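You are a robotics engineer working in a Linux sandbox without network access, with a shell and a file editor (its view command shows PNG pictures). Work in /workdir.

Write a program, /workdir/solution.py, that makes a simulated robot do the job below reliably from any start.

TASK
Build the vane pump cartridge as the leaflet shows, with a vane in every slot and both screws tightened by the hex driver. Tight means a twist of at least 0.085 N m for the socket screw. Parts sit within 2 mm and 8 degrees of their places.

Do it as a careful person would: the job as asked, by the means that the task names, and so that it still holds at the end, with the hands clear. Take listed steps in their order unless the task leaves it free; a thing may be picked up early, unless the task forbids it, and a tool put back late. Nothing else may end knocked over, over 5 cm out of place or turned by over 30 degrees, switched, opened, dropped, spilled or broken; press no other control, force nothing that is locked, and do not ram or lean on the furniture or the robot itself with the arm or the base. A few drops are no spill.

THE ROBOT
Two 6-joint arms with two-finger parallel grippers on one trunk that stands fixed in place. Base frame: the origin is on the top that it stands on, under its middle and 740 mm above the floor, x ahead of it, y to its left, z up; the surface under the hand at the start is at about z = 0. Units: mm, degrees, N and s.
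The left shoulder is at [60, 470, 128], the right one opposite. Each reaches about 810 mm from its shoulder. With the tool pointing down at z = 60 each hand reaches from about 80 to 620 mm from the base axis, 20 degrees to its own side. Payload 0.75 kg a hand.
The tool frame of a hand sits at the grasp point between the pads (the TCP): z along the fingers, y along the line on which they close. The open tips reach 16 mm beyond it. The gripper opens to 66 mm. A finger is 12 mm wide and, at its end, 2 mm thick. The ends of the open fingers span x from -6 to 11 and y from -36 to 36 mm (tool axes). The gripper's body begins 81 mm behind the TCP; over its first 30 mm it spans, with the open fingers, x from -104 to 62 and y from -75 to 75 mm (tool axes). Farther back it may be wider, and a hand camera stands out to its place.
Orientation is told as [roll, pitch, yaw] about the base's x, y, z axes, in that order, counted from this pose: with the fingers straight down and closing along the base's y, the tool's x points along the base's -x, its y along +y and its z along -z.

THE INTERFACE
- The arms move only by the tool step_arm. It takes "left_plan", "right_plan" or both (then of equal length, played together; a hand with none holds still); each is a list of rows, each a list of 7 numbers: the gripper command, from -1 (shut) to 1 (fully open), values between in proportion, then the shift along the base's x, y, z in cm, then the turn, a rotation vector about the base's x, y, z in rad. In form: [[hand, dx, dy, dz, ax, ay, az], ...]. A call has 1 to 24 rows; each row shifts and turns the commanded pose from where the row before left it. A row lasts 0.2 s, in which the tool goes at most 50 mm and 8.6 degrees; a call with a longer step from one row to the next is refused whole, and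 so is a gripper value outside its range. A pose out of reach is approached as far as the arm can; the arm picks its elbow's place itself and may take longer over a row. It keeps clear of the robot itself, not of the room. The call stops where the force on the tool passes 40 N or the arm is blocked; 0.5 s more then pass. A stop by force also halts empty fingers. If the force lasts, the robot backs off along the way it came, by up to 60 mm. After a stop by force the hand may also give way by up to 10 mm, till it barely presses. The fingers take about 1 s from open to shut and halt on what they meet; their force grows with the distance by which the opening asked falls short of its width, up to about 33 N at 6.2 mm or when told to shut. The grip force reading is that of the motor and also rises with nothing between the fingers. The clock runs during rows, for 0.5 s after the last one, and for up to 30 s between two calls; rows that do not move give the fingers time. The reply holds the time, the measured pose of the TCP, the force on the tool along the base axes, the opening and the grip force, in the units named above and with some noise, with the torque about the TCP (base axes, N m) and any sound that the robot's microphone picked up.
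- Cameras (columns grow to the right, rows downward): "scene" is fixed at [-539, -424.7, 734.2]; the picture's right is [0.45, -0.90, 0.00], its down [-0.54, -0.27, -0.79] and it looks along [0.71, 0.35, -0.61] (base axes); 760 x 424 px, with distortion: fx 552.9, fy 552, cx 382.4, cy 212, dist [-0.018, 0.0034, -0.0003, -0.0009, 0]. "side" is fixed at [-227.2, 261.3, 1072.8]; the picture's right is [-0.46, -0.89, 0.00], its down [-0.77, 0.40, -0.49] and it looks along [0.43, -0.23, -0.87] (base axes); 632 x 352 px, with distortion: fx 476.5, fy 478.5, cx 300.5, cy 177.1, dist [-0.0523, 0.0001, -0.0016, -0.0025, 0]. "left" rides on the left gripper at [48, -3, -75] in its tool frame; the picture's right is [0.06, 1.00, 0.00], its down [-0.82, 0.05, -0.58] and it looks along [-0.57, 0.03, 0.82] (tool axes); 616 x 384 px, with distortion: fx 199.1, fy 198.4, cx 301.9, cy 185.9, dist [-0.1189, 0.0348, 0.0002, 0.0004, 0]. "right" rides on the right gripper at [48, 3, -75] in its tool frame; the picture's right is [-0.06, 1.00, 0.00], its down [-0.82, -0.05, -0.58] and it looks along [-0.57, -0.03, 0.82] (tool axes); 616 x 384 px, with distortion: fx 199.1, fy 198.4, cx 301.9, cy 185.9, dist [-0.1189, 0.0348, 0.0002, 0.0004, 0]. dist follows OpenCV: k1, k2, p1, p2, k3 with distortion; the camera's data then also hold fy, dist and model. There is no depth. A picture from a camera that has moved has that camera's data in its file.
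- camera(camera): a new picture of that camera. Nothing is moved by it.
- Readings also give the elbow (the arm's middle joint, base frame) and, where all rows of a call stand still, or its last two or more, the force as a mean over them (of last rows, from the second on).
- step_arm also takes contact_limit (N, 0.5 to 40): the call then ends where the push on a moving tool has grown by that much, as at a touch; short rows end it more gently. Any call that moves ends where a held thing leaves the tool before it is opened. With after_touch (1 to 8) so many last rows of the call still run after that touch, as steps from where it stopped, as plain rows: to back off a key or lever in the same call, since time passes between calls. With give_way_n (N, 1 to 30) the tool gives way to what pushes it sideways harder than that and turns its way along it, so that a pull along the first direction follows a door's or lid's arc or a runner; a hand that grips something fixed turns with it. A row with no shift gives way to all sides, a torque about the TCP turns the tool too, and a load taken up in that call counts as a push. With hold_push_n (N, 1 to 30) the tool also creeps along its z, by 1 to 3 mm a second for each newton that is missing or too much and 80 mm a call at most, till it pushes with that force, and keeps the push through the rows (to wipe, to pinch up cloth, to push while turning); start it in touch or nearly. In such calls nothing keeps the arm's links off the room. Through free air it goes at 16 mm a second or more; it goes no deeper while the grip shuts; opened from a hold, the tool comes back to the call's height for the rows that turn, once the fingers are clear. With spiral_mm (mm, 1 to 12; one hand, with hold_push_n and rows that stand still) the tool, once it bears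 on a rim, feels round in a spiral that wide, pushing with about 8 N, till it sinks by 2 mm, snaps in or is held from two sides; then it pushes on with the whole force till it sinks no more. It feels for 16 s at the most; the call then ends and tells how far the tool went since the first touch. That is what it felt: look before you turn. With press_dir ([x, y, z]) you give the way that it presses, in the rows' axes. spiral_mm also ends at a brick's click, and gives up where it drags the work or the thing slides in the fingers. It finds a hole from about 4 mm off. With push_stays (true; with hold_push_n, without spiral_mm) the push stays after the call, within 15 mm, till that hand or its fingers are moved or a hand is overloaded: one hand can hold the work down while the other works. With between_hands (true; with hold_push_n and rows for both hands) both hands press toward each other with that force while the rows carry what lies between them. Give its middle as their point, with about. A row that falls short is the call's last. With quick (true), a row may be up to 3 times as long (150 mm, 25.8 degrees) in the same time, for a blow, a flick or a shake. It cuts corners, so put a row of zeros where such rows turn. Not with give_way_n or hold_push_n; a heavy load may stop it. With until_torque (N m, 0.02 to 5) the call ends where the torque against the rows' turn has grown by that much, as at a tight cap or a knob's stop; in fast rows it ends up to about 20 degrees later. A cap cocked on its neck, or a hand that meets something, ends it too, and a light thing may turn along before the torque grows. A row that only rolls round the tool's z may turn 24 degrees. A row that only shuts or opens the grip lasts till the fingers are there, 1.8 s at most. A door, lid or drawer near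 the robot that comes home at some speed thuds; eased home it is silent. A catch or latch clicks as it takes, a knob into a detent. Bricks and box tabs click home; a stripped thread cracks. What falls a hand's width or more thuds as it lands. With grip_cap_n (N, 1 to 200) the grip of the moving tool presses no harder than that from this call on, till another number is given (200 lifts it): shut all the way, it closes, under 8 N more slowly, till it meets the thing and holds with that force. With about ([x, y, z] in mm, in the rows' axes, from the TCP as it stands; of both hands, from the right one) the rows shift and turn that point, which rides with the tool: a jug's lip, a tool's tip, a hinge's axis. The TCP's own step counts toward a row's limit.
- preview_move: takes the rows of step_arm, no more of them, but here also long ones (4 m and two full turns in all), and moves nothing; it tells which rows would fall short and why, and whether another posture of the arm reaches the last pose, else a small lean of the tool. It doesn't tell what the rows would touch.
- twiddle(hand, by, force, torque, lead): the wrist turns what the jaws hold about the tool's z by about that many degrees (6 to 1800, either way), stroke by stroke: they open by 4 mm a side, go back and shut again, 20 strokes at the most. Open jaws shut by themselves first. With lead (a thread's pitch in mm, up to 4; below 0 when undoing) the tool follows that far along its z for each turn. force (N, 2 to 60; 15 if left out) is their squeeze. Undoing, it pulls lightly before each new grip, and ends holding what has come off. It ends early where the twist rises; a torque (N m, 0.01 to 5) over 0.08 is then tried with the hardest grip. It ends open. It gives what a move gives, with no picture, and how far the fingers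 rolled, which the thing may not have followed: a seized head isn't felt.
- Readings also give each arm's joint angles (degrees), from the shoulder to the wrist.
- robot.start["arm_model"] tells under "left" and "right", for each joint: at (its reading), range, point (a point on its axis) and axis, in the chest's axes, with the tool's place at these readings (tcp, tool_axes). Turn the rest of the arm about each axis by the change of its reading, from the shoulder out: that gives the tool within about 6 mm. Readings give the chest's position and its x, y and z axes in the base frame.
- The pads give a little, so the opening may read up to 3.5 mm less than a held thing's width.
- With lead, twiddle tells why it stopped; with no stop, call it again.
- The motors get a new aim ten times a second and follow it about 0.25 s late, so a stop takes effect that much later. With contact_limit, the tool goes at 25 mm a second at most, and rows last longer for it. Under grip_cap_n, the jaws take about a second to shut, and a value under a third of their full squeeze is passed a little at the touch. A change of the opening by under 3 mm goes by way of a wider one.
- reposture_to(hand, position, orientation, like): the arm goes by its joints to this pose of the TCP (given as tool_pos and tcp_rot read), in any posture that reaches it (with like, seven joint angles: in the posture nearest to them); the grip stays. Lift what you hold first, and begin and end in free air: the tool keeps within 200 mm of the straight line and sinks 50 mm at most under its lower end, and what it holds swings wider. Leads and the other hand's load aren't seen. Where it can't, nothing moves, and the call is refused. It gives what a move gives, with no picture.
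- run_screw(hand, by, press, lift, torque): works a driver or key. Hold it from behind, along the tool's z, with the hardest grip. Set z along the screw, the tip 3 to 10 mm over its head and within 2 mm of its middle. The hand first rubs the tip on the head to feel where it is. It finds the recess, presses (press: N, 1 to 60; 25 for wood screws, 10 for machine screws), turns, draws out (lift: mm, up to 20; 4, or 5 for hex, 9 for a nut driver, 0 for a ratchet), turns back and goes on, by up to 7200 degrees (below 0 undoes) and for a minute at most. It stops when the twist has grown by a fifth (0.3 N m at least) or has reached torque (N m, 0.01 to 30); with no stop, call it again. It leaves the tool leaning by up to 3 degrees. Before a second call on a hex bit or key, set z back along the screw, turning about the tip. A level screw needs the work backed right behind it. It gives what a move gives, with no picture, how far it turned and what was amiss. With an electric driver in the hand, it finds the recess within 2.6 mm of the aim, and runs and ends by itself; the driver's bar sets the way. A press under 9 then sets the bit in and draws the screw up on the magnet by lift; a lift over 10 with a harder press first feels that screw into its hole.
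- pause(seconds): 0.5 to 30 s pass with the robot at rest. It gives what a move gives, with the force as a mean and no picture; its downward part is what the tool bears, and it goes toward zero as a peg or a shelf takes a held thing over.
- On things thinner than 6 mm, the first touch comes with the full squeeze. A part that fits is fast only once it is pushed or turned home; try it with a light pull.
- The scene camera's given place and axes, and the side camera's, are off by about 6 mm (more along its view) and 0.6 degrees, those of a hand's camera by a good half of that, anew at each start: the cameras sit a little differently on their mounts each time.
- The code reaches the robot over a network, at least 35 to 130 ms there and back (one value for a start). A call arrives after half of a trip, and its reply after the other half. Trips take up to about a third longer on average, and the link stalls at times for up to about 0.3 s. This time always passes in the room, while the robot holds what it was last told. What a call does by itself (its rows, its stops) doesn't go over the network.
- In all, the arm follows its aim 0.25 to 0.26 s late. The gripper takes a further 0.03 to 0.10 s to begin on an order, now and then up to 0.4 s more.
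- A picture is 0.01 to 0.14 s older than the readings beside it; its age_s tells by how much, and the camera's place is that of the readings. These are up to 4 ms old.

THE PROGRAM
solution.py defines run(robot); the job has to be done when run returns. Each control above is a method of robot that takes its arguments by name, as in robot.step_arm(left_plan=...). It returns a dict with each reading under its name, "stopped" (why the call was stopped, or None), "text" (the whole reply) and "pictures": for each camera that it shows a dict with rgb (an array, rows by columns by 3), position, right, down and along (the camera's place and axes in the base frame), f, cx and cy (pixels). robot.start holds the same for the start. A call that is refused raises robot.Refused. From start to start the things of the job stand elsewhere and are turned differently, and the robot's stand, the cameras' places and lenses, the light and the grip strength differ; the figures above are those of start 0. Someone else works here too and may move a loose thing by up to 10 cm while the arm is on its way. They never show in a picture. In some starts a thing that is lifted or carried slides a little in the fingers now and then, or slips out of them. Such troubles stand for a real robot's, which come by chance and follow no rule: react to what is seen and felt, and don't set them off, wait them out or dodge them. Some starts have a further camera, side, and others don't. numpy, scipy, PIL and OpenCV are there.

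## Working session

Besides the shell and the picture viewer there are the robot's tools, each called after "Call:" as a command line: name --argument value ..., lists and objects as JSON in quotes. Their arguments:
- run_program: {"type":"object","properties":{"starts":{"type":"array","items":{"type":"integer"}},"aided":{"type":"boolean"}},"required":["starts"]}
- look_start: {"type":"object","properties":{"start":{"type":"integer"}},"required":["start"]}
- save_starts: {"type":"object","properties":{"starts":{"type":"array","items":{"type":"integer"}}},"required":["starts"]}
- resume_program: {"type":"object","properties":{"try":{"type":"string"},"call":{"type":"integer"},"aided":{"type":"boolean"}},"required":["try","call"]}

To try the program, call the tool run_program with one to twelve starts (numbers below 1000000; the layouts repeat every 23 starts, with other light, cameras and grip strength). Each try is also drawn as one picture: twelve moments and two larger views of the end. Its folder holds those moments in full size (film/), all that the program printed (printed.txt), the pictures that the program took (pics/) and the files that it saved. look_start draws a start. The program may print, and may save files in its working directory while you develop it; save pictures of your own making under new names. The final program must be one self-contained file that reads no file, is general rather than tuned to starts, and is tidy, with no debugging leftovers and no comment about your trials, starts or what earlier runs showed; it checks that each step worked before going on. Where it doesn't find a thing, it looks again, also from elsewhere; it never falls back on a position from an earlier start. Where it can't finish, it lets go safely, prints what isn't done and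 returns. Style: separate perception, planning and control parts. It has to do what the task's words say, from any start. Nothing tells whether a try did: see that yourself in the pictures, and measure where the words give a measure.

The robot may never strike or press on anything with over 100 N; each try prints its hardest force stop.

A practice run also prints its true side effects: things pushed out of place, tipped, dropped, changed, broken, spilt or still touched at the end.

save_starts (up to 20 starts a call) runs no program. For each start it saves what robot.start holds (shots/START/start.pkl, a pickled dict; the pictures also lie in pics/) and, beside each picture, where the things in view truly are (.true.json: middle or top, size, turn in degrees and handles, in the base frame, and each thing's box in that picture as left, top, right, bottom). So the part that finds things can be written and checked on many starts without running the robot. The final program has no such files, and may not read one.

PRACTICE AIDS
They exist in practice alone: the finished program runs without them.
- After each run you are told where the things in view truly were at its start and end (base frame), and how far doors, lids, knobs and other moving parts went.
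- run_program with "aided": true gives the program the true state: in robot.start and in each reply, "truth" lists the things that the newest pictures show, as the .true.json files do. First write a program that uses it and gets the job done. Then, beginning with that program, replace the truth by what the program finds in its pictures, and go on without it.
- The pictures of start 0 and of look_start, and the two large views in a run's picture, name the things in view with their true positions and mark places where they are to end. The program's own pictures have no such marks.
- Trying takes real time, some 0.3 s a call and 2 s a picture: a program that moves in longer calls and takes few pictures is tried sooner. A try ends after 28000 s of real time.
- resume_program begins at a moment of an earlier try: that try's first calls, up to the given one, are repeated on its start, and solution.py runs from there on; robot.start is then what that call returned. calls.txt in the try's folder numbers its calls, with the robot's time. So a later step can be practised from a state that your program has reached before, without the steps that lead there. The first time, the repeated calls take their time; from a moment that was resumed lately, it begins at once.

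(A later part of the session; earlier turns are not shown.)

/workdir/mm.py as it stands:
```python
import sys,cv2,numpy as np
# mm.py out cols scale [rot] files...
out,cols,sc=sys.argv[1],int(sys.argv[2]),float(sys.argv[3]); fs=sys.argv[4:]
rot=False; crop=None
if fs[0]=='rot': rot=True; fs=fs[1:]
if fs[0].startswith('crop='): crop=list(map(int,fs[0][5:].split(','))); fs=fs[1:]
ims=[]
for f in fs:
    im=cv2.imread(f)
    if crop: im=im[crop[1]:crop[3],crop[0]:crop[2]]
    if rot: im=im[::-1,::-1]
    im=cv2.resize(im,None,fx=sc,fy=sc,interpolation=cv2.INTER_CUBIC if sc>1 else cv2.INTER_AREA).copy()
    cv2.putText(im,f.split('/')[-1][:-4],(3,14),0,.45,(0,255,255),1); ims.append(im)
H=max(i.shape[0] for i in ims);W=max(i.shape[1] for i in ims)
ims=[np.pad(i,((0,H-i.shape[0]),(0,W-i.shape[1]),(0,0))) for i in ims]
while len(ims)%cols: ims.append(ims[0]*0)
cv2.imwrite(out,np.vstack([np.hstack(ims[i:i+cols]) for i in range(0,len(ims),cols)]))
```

View /workdir/start0/pics/000_scene.png

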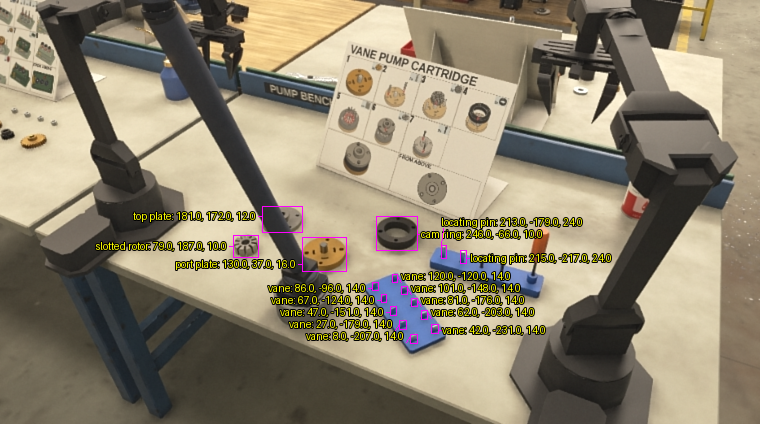

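```bash
cd /workdir && cat dev/meas3.py dev/meas4.py dev/meas2.py; cat dev/e4.py; ls runs/006_start0/pics | head -100; cat shots/0/pics/*scene.true.json | head -c 3000; ls shots/0/pics
```

```text
__name__='x';src=open('/workdir/dev/meas.py').read().replace("&((uv[:,1]<140+.4*(abs(uv[:,0]-305)-60))|(abs(uv[:,0]-305)<56))","").replace("sc.max(1)>5","sc.max(1)>25");exec(src)
from scipy.sparse import lil_matrix
cams=[];X={'left':[],'right':[]}
for s in range(23):
    d=pickle.load(open(f'shots/{s}/start.pkl','rb'))
    for h in X:
        X[h].append(untw(inv(T(rpy2R(d[h+'_tcp_rot']),d[h+'_tool_pos']))@camT(d['pictures'][h])))
        cams.append((h,[(d['pictures'][h],66.)]))
    if s<3: print({k:d['pictures']['left'][k] for k in('f','fy','cx','cy','dist')})
for h in X: print(h,np.mean(X[h],0).round(3).tolist(),np.std(X[h],0));X[h]=tw(np.mean(X[h],0));print(X[h].round(4).tolist())
for i,h in enumerate(X): cams[i][1].extend([(s['pic'],s['rd'][h+'_grip_width']) for s in shots('006_start0','fing') if s['h']==h][:4])
def model(g,w):
    xf,yf,xr,yr,ax,ay,cx,cy,ya,zr=g;E=[]
    for s in(-1,1):
        m=np.array([1,s,1]);F=np.array([xf,w/2+yf,16]);B=np.array([xr,w/2+yr,16+zr]);A=F+[0,ya,0]
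        da=np.array([ax,ay,-1]);dc=np.array([cx,cy,-1])
        E+=[line((A+da*2)*m,(A+da*28)*m,14),line((F*.8+B*.2)*m,(F*.2+B*.8)*m,7),line((B+dc*2)*m,(B+dc*28)*m,14)]
    return np.vstack(E)
g=np.array([5,0,-5,0,.2,.4,-.1,0.05,1,0]);V=np.zeros((len(cams),6))
# coarse: dark apex
for i,(h,P) in enumerate(cams):
    p=P[0][0];gr=cv2.GaussianBlur(p['rgb'].astype(np.float32).mean(2),(0,0),1.2);gx,gy=cv2.Sobel(gr,-1,1,0),cv2.Sobel(gr,-1,0,1);best=0;E=model(g,66)
    for dx in np.arange(-9,9.1,.75):
      for dy in np.arange(-8,8.1,.75):
        for dz in np.arange(-9,9.1,1.5):
            M=inv(T(p=[dx,dy,dz])@X[h]);uv=proj(p,ap(M,E[:,:3]));t=proj(p,ap(M,E[:,:3]+.1*E[:,3:]))-uv;t/=np.linalg.norm(t,axis=1)[:,None];u,v=np.round(uv).astype(int).T
            sc=np.sqrt(abs(-t[:,1]*gx[v,u]+t[:,0]*gy[v,u])).mean()
            if sc>best: best=sc;V[i,:3]=dx,dy,dz
def Mof(h,v): return inv(T(p=v[:3])@X[h]@tw(np.r_[0,0,0,v[3:]]))
for rng in(8,5,4,3,2,1.5):
    C=[[search(p,Mof(h,V[i]),model(g,w),rng) for p,w in P] for i,(h,P) in enumerate(cams)]
    def res(x):
        r=[x[9:10]*.2];mm={}
        for i,(h,P) in enumerate(cams):
            v=x[10+6*i:][:6];M=Mof(h,v);r.append(v*np.array([1/3,1/3,1/3,1/.3,1/.3,1/.3])*.15)
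            for (p,w),(q,n,ok) in zip(P,C[i]):
                if w not in mm: mm[w]=model(x[:10],w)
                r.append(((proj(p,ap(M,mm[w][ok,:3]))-q[ok])*n[ok]).sum(1))
        return np.concatenate(r)
    o=least_squares(res,np.r_[g,V.ravel()],loss='soft_l1',f_scale=rng/4,max_nfev=8);g=o.x[:10];V=o.x[10:].reshape(-1,6);print(g.round(3).tolist(),np.median(abs(o.fun)))
print(V[:8],V.mean(0),V.std(0),abs(V).max(0))
__name__='x';exec(open('/workdir/dev/meas.py').read())
A=shots('006_start0','block')
def m_block(g):
    E=box(105,g['w'],g['c'],g['z'],70,20)+[line([-100,-g['w'],0],[100,-g['w'],0],40)]
    for k in('p1','p2'): E+=[circ(g[k],0,g['rp'],44,12),arc(g['rh'],200,340,g['z'],6)+[g[k],0,0,0,0,0]]
    for k in('s1','s2'): E+=[circ(g[k],0,g['rs'],46,12)]
    E+=[circ(85,0,g['rc'],34,20)]
    return np.vstack(E)
W=T(Rz(-87),[213,-179,0])@T(p=[85,0,0])
g,Ms=fitall(A,m_block,dict(w=22.5,c=4,z=16,p1=-85,p2=-47.3,s1=-9.5,s2=28.5,rp=3.3,rh=5,rs=4.7,rc=10),[inv(T(p=[-4,0,-1])@camT(s['pic'])@T(camT(s['pic'])[:3,:3].T@Rz(2.7)@Ry(-1)@camT(s['pic'])[:3,:3]))@W for s in A])
ims=[]
for s,M in zip(A,Ms):
    C=W@inv(M);C0=camT(s['pic']);print('   ',C[:3,3]-C0[:3,3],untw(C@inv(C0))[3:])
    im=crop(s['pic']['rgb'],(100,0,500,200),2)
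    for u,v in proj(s['pic'],ap(M,m_block(g)[:,:3])): cv2.circle(im,(int((u-100+.5)*2),int((v+.5)*2)),0,(0,0,255),-1)
    ims.append(im)
grid(ims,2,'v/a.png')
# side views
ims=[]
for st,cam,P,e,sc in((15,'scene',[155+170*np.cos(np.radians(-73)),-273+170*np.sin(np.radians(-73)),70],(50,90),4),(6,'scene',[312.4,-487.4,254.3+100],(150,180),2),(15,'scene',[312.3,-433.1,327.2],(120,180),2),(6,'scene',[0,0,160],(130,180),2)):
    p=pickle.load(open(f'shots/{st}/start.pkl','rb'))['pictures'][cam];d=np.array(P)-p['position'];yaw=np.degrees(np.arctan2(d[1],d[0]))
    print(yaw);ims.append(gridon(rect(p,inv(camT(p))@T(Rz(yaw-90)@Rx(90),P),0,e,sc),e,sc,20))
cv2.imwrite('v/b.png',np.hstack([i[:720] for i in ims]))
__name__='x';exec(open('/workdir/dev/meas.py').read())
S=shots('006_start0')
A=[s for s in S if s['tag'].startswith('back')]
g={'Rp': 34.16, 'Rs': 34.09, 'rp': 4.86, 'rs': 4.03, 'as': 116.89, 'rt': 6.68, 'zt': 30.05, 'pi': 18.32, 'po': 23.23, 'pa': 41.93, 'pw': 19.91}
W=trueT(A[0],'port plate')@T(Rz(3),[0,0,2])
_,Ms=fitall(A,lambda _:m_port(g),dict(a=0),[inv(camT(s['pic']))@T(p=[3.4,1,1.6])@W@T(Rz(-2.3)) for s in A])
X=T(Rot.from_matrix(np.array([-0.058, 0.998, -0.001, -0.816, -0.048, -0.576, -0.575, -0.033, 0.817]).reshape(3,3).T).as_matrix(),[48,3,-75])
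q0=None
for s,M in zip(A,Ms):
    C=W@inv(M)@inv(X);C0=camT(s['pic'])@inv(X);q=ik('right',C0[:3,3],C0[:3,:3]);q0=q if q0 is None else q0
    print(s['tag'],q-q0,C[:3,3]-C0[:3,3],untw(C@inv(C0))[3:],C0[:3,3]-s['rd']['right_tool_pos'])
F=[s for s in S if s['tag']=='fing']
grid([crop(F[i]['pic']['rgb'],(215,110,395,230),3.2) for i in (0,2,4,6,7,13)],3,'v/a.png')
def run(robot):
    b=Bot(robot)
    def T(n): return np.array([t for t in b.last['truth'] if t['name']==n][0]['centre'])
    def view(h,P,yaw,pit,hgt,fwd,tag):
        # camera hgt above P and fwd behind it
        R=rpy2R([0,pit,yaw]); c=np.array(P)+[0,0,hgt]-Rz(yaw)[:,0]*fwd
        p=c-R@[48,0,-75]; b.goto(h,p,R); b.cam(h,tag)
    h='right'
    b.goto(h,[280,-200,260],rpy2R([0,0,40]))
    b.goto(h,[246,-66,120],rpy2R([0,0,60]))
    b.goto(h,[246,-66,70],rpy2R([0,0,60]))
    P=T('cam ring')+[0,0,10]
    view(h,P,60,0,105,20,'ring');view(h,P,60,25,125,0,'ring');view(h,P,20,0,105,20,'ring');view(h,P,100,0,105,20,'ring');view(h,P,60,-25,80,35,'ring');view(h,P,60,-35,70,65,'ring')
    b.goto(h,[170,0,120],rpy2R([0,0,50]))
    P=T('port plate')+[0,0,-4]
    view(h,P,50,0,115,20,'port');view(h,P,0,0,115,20,'port');view(h,P,-40,0,115,20,'port');view(h,P,50,25,135,0,'port');view(h,P,60,-25,90,35,'port');view(h,P,60,-35,85,65,'port')
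    b.goto(h,[130,30,75],rpy2R([0,0,50]))
    q0=ik(h,*b.cmd[h])
    for j,a in ((0,1.),(1,1.6),(2,1.5),(3,2),(4,2),(5,3)):
        for k in (1,0,-1,0):
            q=q0.copy(); q[j]+=k*a; b.path(h,[fk(h,q)]*2); b.cam(h,'back%d'%j)
    b.goto(h,[130,-100,120],rpy2R([0,0,55]))
    P=[64,-163,24]
    view(h,P,55,0,110,20,'tray');view(h,P,55,25,150,0,'tray');view(h,P,-35,0,110,20,'tray');view(h,P,-35,0,100,20,'tray');view(h,P,-35,-25,72,30,'tray');view(h,P,-35,-40,55,40,'tray');view(h,[100,-120,24],55,-30,70,30,'tray')
    b.goto(h,[150,-130,120],rpy2R([0,0,20]))
    P=[213,-200,44]
    view(h,P,3,0,105,20,'block');view(h,P,3,-30,70,30,'block');view(h,P,3,-40,60,50,'block')
    b.goto(h,[200,-200,200],rpy2R([0,0,0]))
    P=[217,-275,44]
    view(h,P,3,0,220,20,'block');view(h,P,3,25,250,0,'block');view(h,P,80,25,250,0,'block')
    b.goto(h,[330,-350,220],rpy2R([0,0,20]))
    b.goto(h,[400,-450,60+160],rpy2R([0,30,0]))
    b.goto(h,[400,-450,60],rpy2R([0,30,0]))
    for w in (66,46,30,16,8,3,0):
        b.g[h]=w/33-1; b.step(h,[[b.g[h],0,0,0,0,0,0]]); print(b.last['t'],b.last[h+'_grip_width'],b.last[h+'_grip_force'],b.last[h+'_tool_pos']); b.cam(h,'fing')
    h='left'
    b.goto(h,[181,172,150],rpy2R([0,0,-60]))
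    for n,dz,tag in (('top plate',11,'top'),('slotted rotor',10,'rotor')):
        P=T(n)+[0,0,dz]
        view(h,P,-60,0,105,20,tag);view(h,P,-60,25,125,0,tag);view(h,P,-10,0,105,20,tag);view(h,P,-90,0,105,20,tag);view(h,P,-60,-25,80,35,tag);view(h,P,-60,-35,65,45,tag)
    b.goto(h,[300,400,120],rpy2R([0,0,0]))
    b.goto(h,[330,400,60],rpy2R([0,30,0]))
    for w in (66,46,30,16,8,3,0):
        b.g[h]=w/33-1; b.step(h,[[b.g[h],0,0,0,0,0,0]]); print(b.last['t'],b.last[h+'_grip_width'],b.last[h+'_grip_force']); b.cam(h,'fing')
    b.save()
000_left.json
000_left.png
000_right.json
000_right.png
000_scene.json
000_scene.png
000_side.json
000_side.png
006_right.json
006_right.png
008_right.json
008_right.png
010_right.json
010_right.png
013_right.json
013_right.png
015_right.json
015_right.png
017_right.json
017_right.png
021_right.json
021_right.png
023_right.json
023_right.png
026_right.json
026_right.png
028_right.json
028_right.png
031_right.json
031_right.png
033_right.json
033_right.png
036_right.json
036_right.png
039_right.json
039_right.png
041_right.json
041_right.png
043_right.json
043_right.png
046_right.json
046_right.png
048_right.json
048_right.png
050_right.json
050_right.png
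052_right.json
052_right.png
055_right.json
055_right.png
057_right.json
057_right.png
059_right.json
059_right.png
061_right.json
061_right.png
064_right.json
064_right.png
066_right.json
066_right.png
068_right.json
068_right.png
070_right.json
070_right.png
073_right.json
073_right.png
075_right.json
075_right.png
077_right.json
077_right.png
079_right.json
079_right.png
082_right.json
082_right.png
084_right.json
084_right.png
086_right.json
086_right.png
088_right.json
088_right.png
092_right.json
092_right.png
094_right.json
094_right.png
097_right.json
097_right.png
099_right.json
099_right.png
101_right.json
101_right.png
103_right.json
103_right.png
106_right.json
106_right.png
110_right.json
110_right.png
112_right.json
112_right.png
114_right.json
114_right.png
{"time_s": 0.0, "things": [{"name": "port plate", "centre": [130.0, 37.0, 16.0], "size": [84.0, 84.0, 32.0], "yaw": -100.0, "tilt": 0, "foot_top_z": [0.0, 32.0], "box": [302, 237, 346, 271]}, {"name": "cam ring", "centre": [246.0, -66.0, 10.0], "size": [84.0, 84.0, 20.0], "yaw": -98.0, "tilt": 0, "foot_top_z": [0.0, 20.0], "box": [376, 216, 417, 250]}, {"name": "slotted rotor", "centre": [79.0, 187.0, 10.0], "size": [46.0, 47.0, 20.0], "yaw": -2.0, "tilt": 0, "foot_top_z": [0.0, 20.0], "box": [233, 235, 258, 257]}, {"name": "top plate", "centre": [181.0, 172.0, 12.0], "size": [84.0, 84.0, 23.0], "yaw": -164.0, "tilt": 0, "foot_top_z": [0.0, 23.0], "box": [262, 206, 302, 232]}, {"name": "vane", "centre": [86.0, -96.0, 14.0], "size": [11.0, 3.0, 20.0], "yaw": -35.0, "tilt": 0, "foot_top_z": [4.0, 24.0], "box": [372, 282, 378, 290]}, {"name": "vane", "centre": [67.0, -124.0, 14.0], "size": [11.0, 3.0, 20.0], "yaw": -35.0, "tilt": 0, "foot_top_z": [4.0, 24.0], "box": [381, 294, 386, 302]}, {"name": "vane",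 "centre": [47.0, -151.0, 14.0], "size": [11.0, 3.0, 20.0], "yaw": -35.0, "tilt": 0, "foot_top_z": [4.0, 24.0], "box": [390, 306, 396, 315]}, {"name": "vane", "centre": [27.0, -179.0, 14.0], "size": [11.0, 3.0, 20.0], "yaw": -35.0, "tilt": 0, "foot_top_z": [4.0, 24.0], "box": [399, 320, 406, 329]}, {"name": "vane", "centre": [8.0, -207.0, 14.0], "size": [11.0, 3.0, 20.0], "yaw": -35.0, "tilt": 0, "foot_top_z": [4.0, 24.0], "box": [410, 334, 417, 343]}, {"name": "vane", "centre": [120.0, -120.0, 14.0], "size": [11.0, 3.0, 20.0], "yaw": -35.0, "tilt": 0, "foot_top_z": [4.0, 24.0], "box": [392, 274, 397, 282]}, {"name": "vane", "centre": [101.0, -148.0, 14.0], "size": [11.0, 3.0, 20.0], "yaw": -35.0, "tilt": 0, "foot_top_z": [4.0, 24.0], "box": [401, 286, 407, 294]}, {"name": "vane", "centre": [81.0, -176.0, 14.0], "size": [11.0, 3.0, 20.0], "yaw": -35.0, "tilt": 0, "foot_top_z": [4.0, 24.0], "box": [411, 298, 417, 306]}, {"name": "vane", "centre": [62.0, -203.0, 14.0], "size": [11.0, 3.0, 20.0], "yaw": -35.0, "tilt": 0, "foot_top_z": [4.0, 24.0], "box": [421, 310, 427, 319]}, {"name": "vane", "centre": [42.0, -231.0, 14.0], "size": [11.0, 3.0, 20.0], "yaw": -35.0, "tilt": 0, "foot_top_z": [4.0, 24.0], "box": [431, 324, 438, 333]}, {"name": "locating pin", "centre": [213.0, -179.0, 24.0], "size": [8.0, 8.0, 40.0], "yaw": -87.0, "tilt": 0, "foot_top_z": [4.0, 44.0], "box": [441, 245, 446, 258]}, {"name": "locating pin", "centre": [215.0, -217.0, 24.0], "size": [8.0, 8.0, 40.0], "yaw": -87.0, "tilt": 0, "foot_top_z": [4.0, 44.0], "box": [460, 250, 466, 263]}]}000_left.json
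000_left.png
000_left.true.json
000_right.json
000_right.png
000_right.true.json
000_scene.json
000_scene.png
000_scene.true.json
000_side.json
000_side.png
000_side.true.json
```

```bash
cd /workdir && python3 mm.py v/a.png 3 0.8 $(ls runs/006_start0/pics/*.png | awk 'NR%5==1' | head -12)
```

```text
(no output)
```

View /workdir/v/a.png

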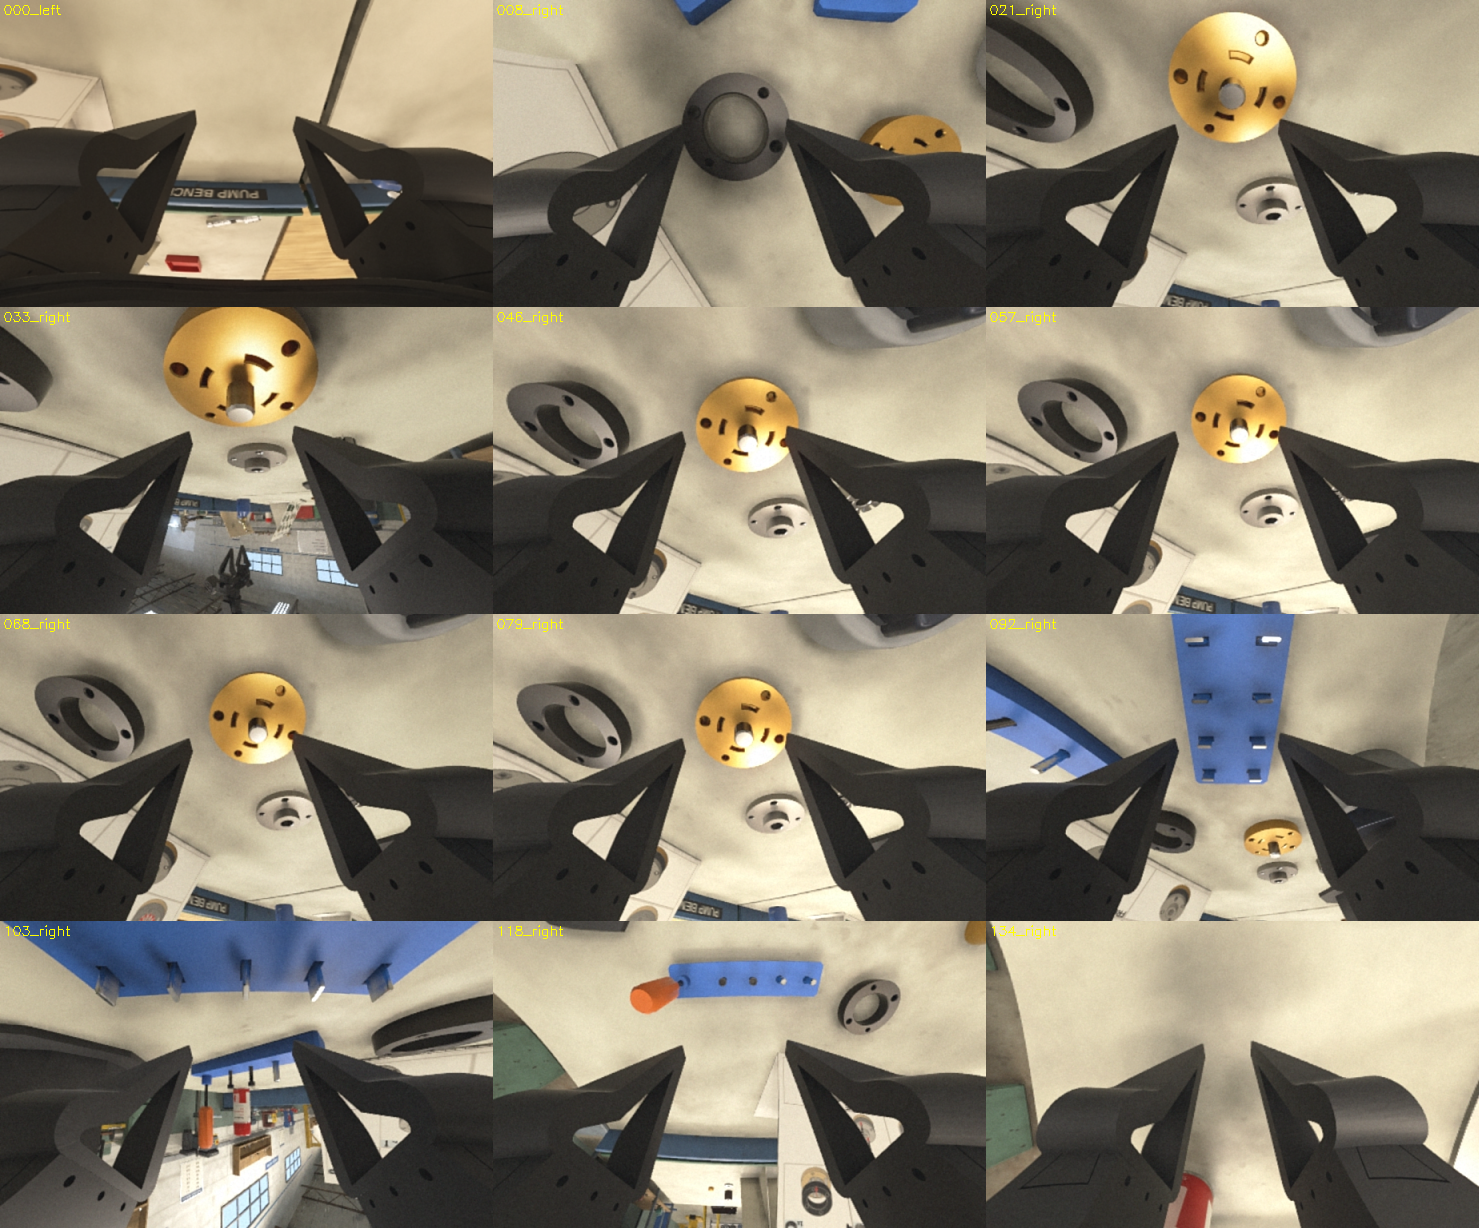

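```bash
cd /workdir && cat > dev/lay.py <<'E'
import json,glob,numpy as np
def lay(s):
    L={}
    for f in glob.glob(f'/workdir/shots/{s}/pics/*.true.json'):
        for t in json.load(open(f))['things']: L[(t['name'],tuple(t['centre']))]=t
    return list(L.values())
if __name__=='__main__':
  for s in range(23):
    L=lay(s);o=[]
    for n in('port plate','cam ring','slotted rotor','top plate','vane','locating pin'):
        A=[t for t in L if t['name']==n]
        if not A: o.append(n[:4]+' -');continue
        c=np.mean([t['centre'] for t in A],0);o.append('%s %4d %4d %4d'%(n.split()[-1][:3] if n[0] in 'csl' else n[:3],c[0],c[1],A[0]['yaw']))
        if n[0]=='p': o[-1]+=' L%d R%d'%(np.hypot(c[0]-60,c[1]-470),np.hypot(c[0]-60,c[1]+470))
    print('%2d'%s,' | '.join(o))
  print({t['name'] for s in range(23) for t in lay(s)})
E
python3 dev/lay.py; ls v runs/004_start0/pics runs/003_start0/pics | head -80
```

```text
 0 por  130   37 -100 L438 R511 | rin  246  -66  -98 | rot   79  187   -2 | top  181  172 -164 | van   64 -163  -35 | pin  214 -198  -87
 1 por  176   24 -167 L460 R507 | rin  224 -116   35 | rot  250 -302  -20 | top   -3 -184  131 | van  178  236  150 | pin   27  169   93
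 2 por  257  170  148 L358 R669 | rin  252   19 -116 | rot   25  221 -138 | top  179  336 -100 | van   76 -253    9 | pin  278 -149 -119
 3 por  153   18 -175 L461 R496 | rin  210 -319 -101 | rot  126 -149   80 | top   64 -310   56 | van  176  265 -168 | pin  -14  149   66
 4 por  116   28  -19 L445 R501 | rin  270  189 -176 | rot  120  275  -79 | top   -5  235  -87 | van   50 -214   23 | pin  189 -104  -83
 5 por  210 -118  -84 L606 R382 | rin   12  118  -31 | rot  202   -2 -125 | top  207  102   72 | van   63 -226    4 | pin  254 -244 -109
 6 por  215  -20  -52 L513 R475 | rin   35  131   38 | rot  179  178  -90 | top  153  327  -25 | van   88 -212   11 | pin  196 -191  -64
 7 por  139   10  -98 L466 R486 | rin  -13  269  130 | rot  188  347 -176 | top  126  154 -109 | van   97 -209   20 | pin  273 -100 -105
 8 por  177  -11 -153 L495 R473 | rin   85  239  137 | rot   18  103 -123 | top  323  213 -174 | van   64 -180   -2 | pin  212 -225 -106
 9 por  188   38 -110 L450 R523 | rin   67  154  100 | rot   53  299  133 | top  251  213 -175 | van   88 -145    3 | pin  233  -92  -79
10 por  115   34    6 L439 R506 | rin  108  177 -120 | rot   54  319  -17 | top  248  144  164 | van   98 -180   24 | pin  227  -86  -86
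11 por  231  -75  120 L571 R430 | rin   49 -142  -86 | rot  310 -232 -106 | top  132 -279  -62 | van  246  203 -167 | pin   89  103  124
12 por   15  136   75 L337 R607 | rin  215 -227 -101 | rot  151   66  110 | top  144  -39  -10 | van  268  207  171 | pin  142  167   92
13 por  174  -95  -46 L576 R391 | rin  105   97  -90 | rot  259  214 -108 | top  265  103   -2 | van   39 -195   -5 | pin  155 -269  -70
14 por  161   99    1 L384 R577 | rin  104  216    9 | rot  -19  158  110 | top  287  322 -118 | van   72 -236  -27 | pin  215  -17  -64
15 por  228   53   -8 L449 R549 | rin   63  316  146 | rot  118  -26  123 | top  114  187 -175 | van   35 -187   -5 | pin  160 -291  -73
16 por  128   36 -112 L439 R510 | rin    3  134  113 | rot  -89  301  -72 | top    8  315  177 | van   24 -168   -3 | pin  145 -118  -57
17 por  196   -6  -15 L495 R483 | rin   -4  121   86 | rot   66  276 -112 | top  245  208  -38 | van   35 -189  -19 | pin  212 -179  -64
18 por  174   -6   18 L489 R477 | rin  180 -177  118 | rot  222 -354  -95 | top  -44 -315  141 | van  243  201  161 | pin   28  113   94
19 por  217   78  -50 L422 R570 | rin   28  160  -62 | rot   76  312   35 | top  239  241   -7 | van   79 -210   28 | pin  227  -81  -70
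20 por  129   44  119 L431 R518 | rin  138  247  177 | rot  125  343  119 | top  249    8    8 | van   21 -236   -8 | pin  195 -116 -105
21 por  130  -80  -82 L554 R396 | rin  118   64  -78 | rot   69  167 -122 | top  288  297  -21 | van   96 -313   25 | pin  227 -211  -67
22 por  147  -79   -6 L555 R400 | rin  215 -390  -68 | rot  -33 -112   91 | top  176 -210 -100 | van  238  154  147 | pin   19  130   68
{'lid', 'locating pin', 'top plate', 'socket screw', 'penetrating oil can', 'port plate', 'vane', 'screw block', 'vane block', 'hex driver', 'slotted rotor', 'leaflet', 'cam ring', 'oil can'}
runs/003_start0/pics:
000_left.json
000_left.png
000_right.json
000_right.png
000_scene.json
000_scene.png
000_side.json
000_side.png
020_right.json
020_right.png
023_right.json
023_right.png
025_right.json
025_right.png
027_right.json
027_right.png
029_right.json
029_right.png
032_right.json
032_right.png
034_right.json
034_right.png
036_right.json
036_right.png
038_right.json
038_right.png

runs/004_start0/pics:
000_left.json
000_left.png
000_right.json
000_right.png
000_scene.json
000_scene.png
000_side.json
000_side.png
003_right.json
003_right.png
006_right.json
006_right.png
008_right.json
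008_right.png
011_right.json
011_right.png
014_right.json
014_right.png
016_right.json
016_right.png
020_right.json
020_right.png
022_right.json
022_right.png
024_right.json
024_right.png
028_right.json
028_right.png
030_right.json
030_right.png
032_right.json
032_right.png
037_right.json
037_right.png
040_right.json
040_right.png
043_right.json
043_right.png
046_right.json
046_right.png
049_right.json
049_right.png
052_right.json
052_right.png
056_right.json
056_right.png
058_right.json
058_right.png
063_right.json
063_right.png
065_right.json
```

```bash
cd /workdir && python3 mm.py v/a.png 4 0.6 rot $(ls runs/004_start0/pics/0[0-3]*_right.png | tail -12)
```

```text
(no output)
```

View /workdir/v/a.png

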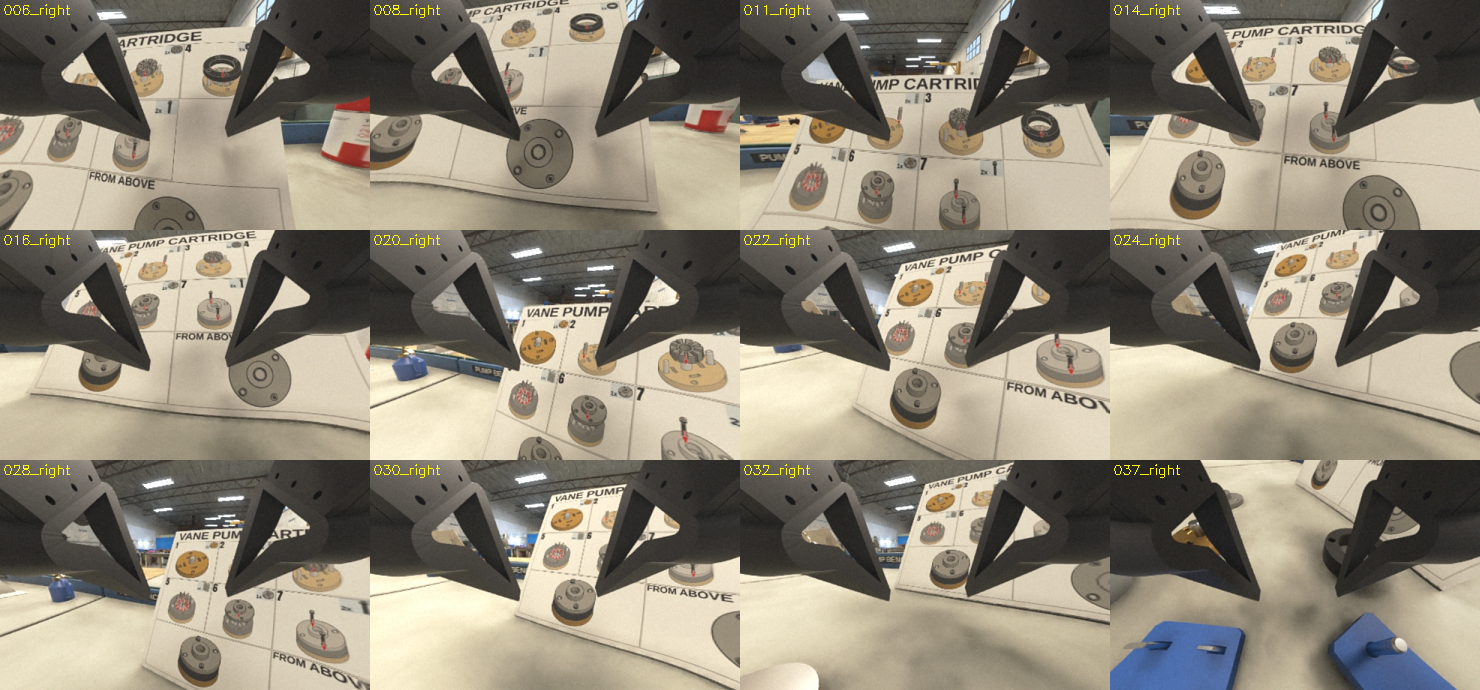

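```bash
cd /workdir && python3 -c "
import cv2,numpy as np
a=cv2.imread('runs/004_start0/pics/020_right.png')[::-1,::-1][230:370,265:470]
b=cv2.imread('runs/004_start0/pics/011_right.png')[::-1,::-1][244:384,70:275]
cv2.imwrite('v/a.png',cv2.resize(np.hstack([a,b]),None,fx=3.5,fy=3.5,interpolation=cv2.INTER_CUBIC))"; python3 - <<'E'
import pickle
L=pickle.load(open('/workdir/runs/006_start0/log.pkl','rb'))
e=L[0];print({k:v for k,v in e[4].items() if k not in('truth','text')})
e=[e for e in L if e[0]=='cam'][0];print({k:v for k,v in e[2]['pictures']['right'].items() if k!='rgb'},list(e[2]))
E
```

```text
{'stopped': None, 't': 1.8, 'left_tool_pos': [395.5, 469.4, 203.2], 'left_tcp_rot': [0.1, 0.8, 0.0], 'left_contact_force': [2.1, -0.6, 2.7], 'left_ft_torque': [-0.03, 0.28, -0.04], 'left_grip_width': 66.0, 'left_grip_force': 0.0, 'left_joint angles': [0.2, -3.8, 0.0, 99.2, -0.1, 85.4, 0.1], 'left_elbow': [100.0, 470.0, 431.1], 'right_tool_pos': [278.1, -203.2, 258.5], 'right_tcp_rot': [0.1, 0.5, 39.7], 'right_contact_force': [-6.6, -7.6, -5.9], 'right_ft_torque': [-0.17, 0.2, -0.03], 'right_grip_width': 66.0, 'right_grip_force': 0.1, 'right_joint angles': [50.6, -2.3, 0.0, 86.9, 0.2, 95.9, 10.8], 'right_elbow': [89.8, -433.1, 429.9], "right joints allow a turn about the tool's z of": [160.0, -180.0], 'chest position': [-0.0, 0.1, 128.2], 'chest axes': [[1.0, 0.0, 0.0], [0.0, 1.0, 0.0], [0.0, 0.0, 1.0]], 'pictures': {}}
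{'position': array([230.5, -87.1, 121.5]), 'right': array([-0.8363,  0.5483,  0.0044]), 'down': array([0.4515, 0.684 , 0.573 ]), 'along': array([ 0.3111,  0.4812, -0.8195]), 'f': 199.1, 'cx': 301.9, 'cy': 185.9, 'fy': 198.4, 'dist': array([-0.1189,  0.0348,  0.0002,  0.0004,  0.    ]), 'model': 'radial', 'age_s': 0.045} ['stopped', 'text', 'taken', 'truth', 'pictures']
```

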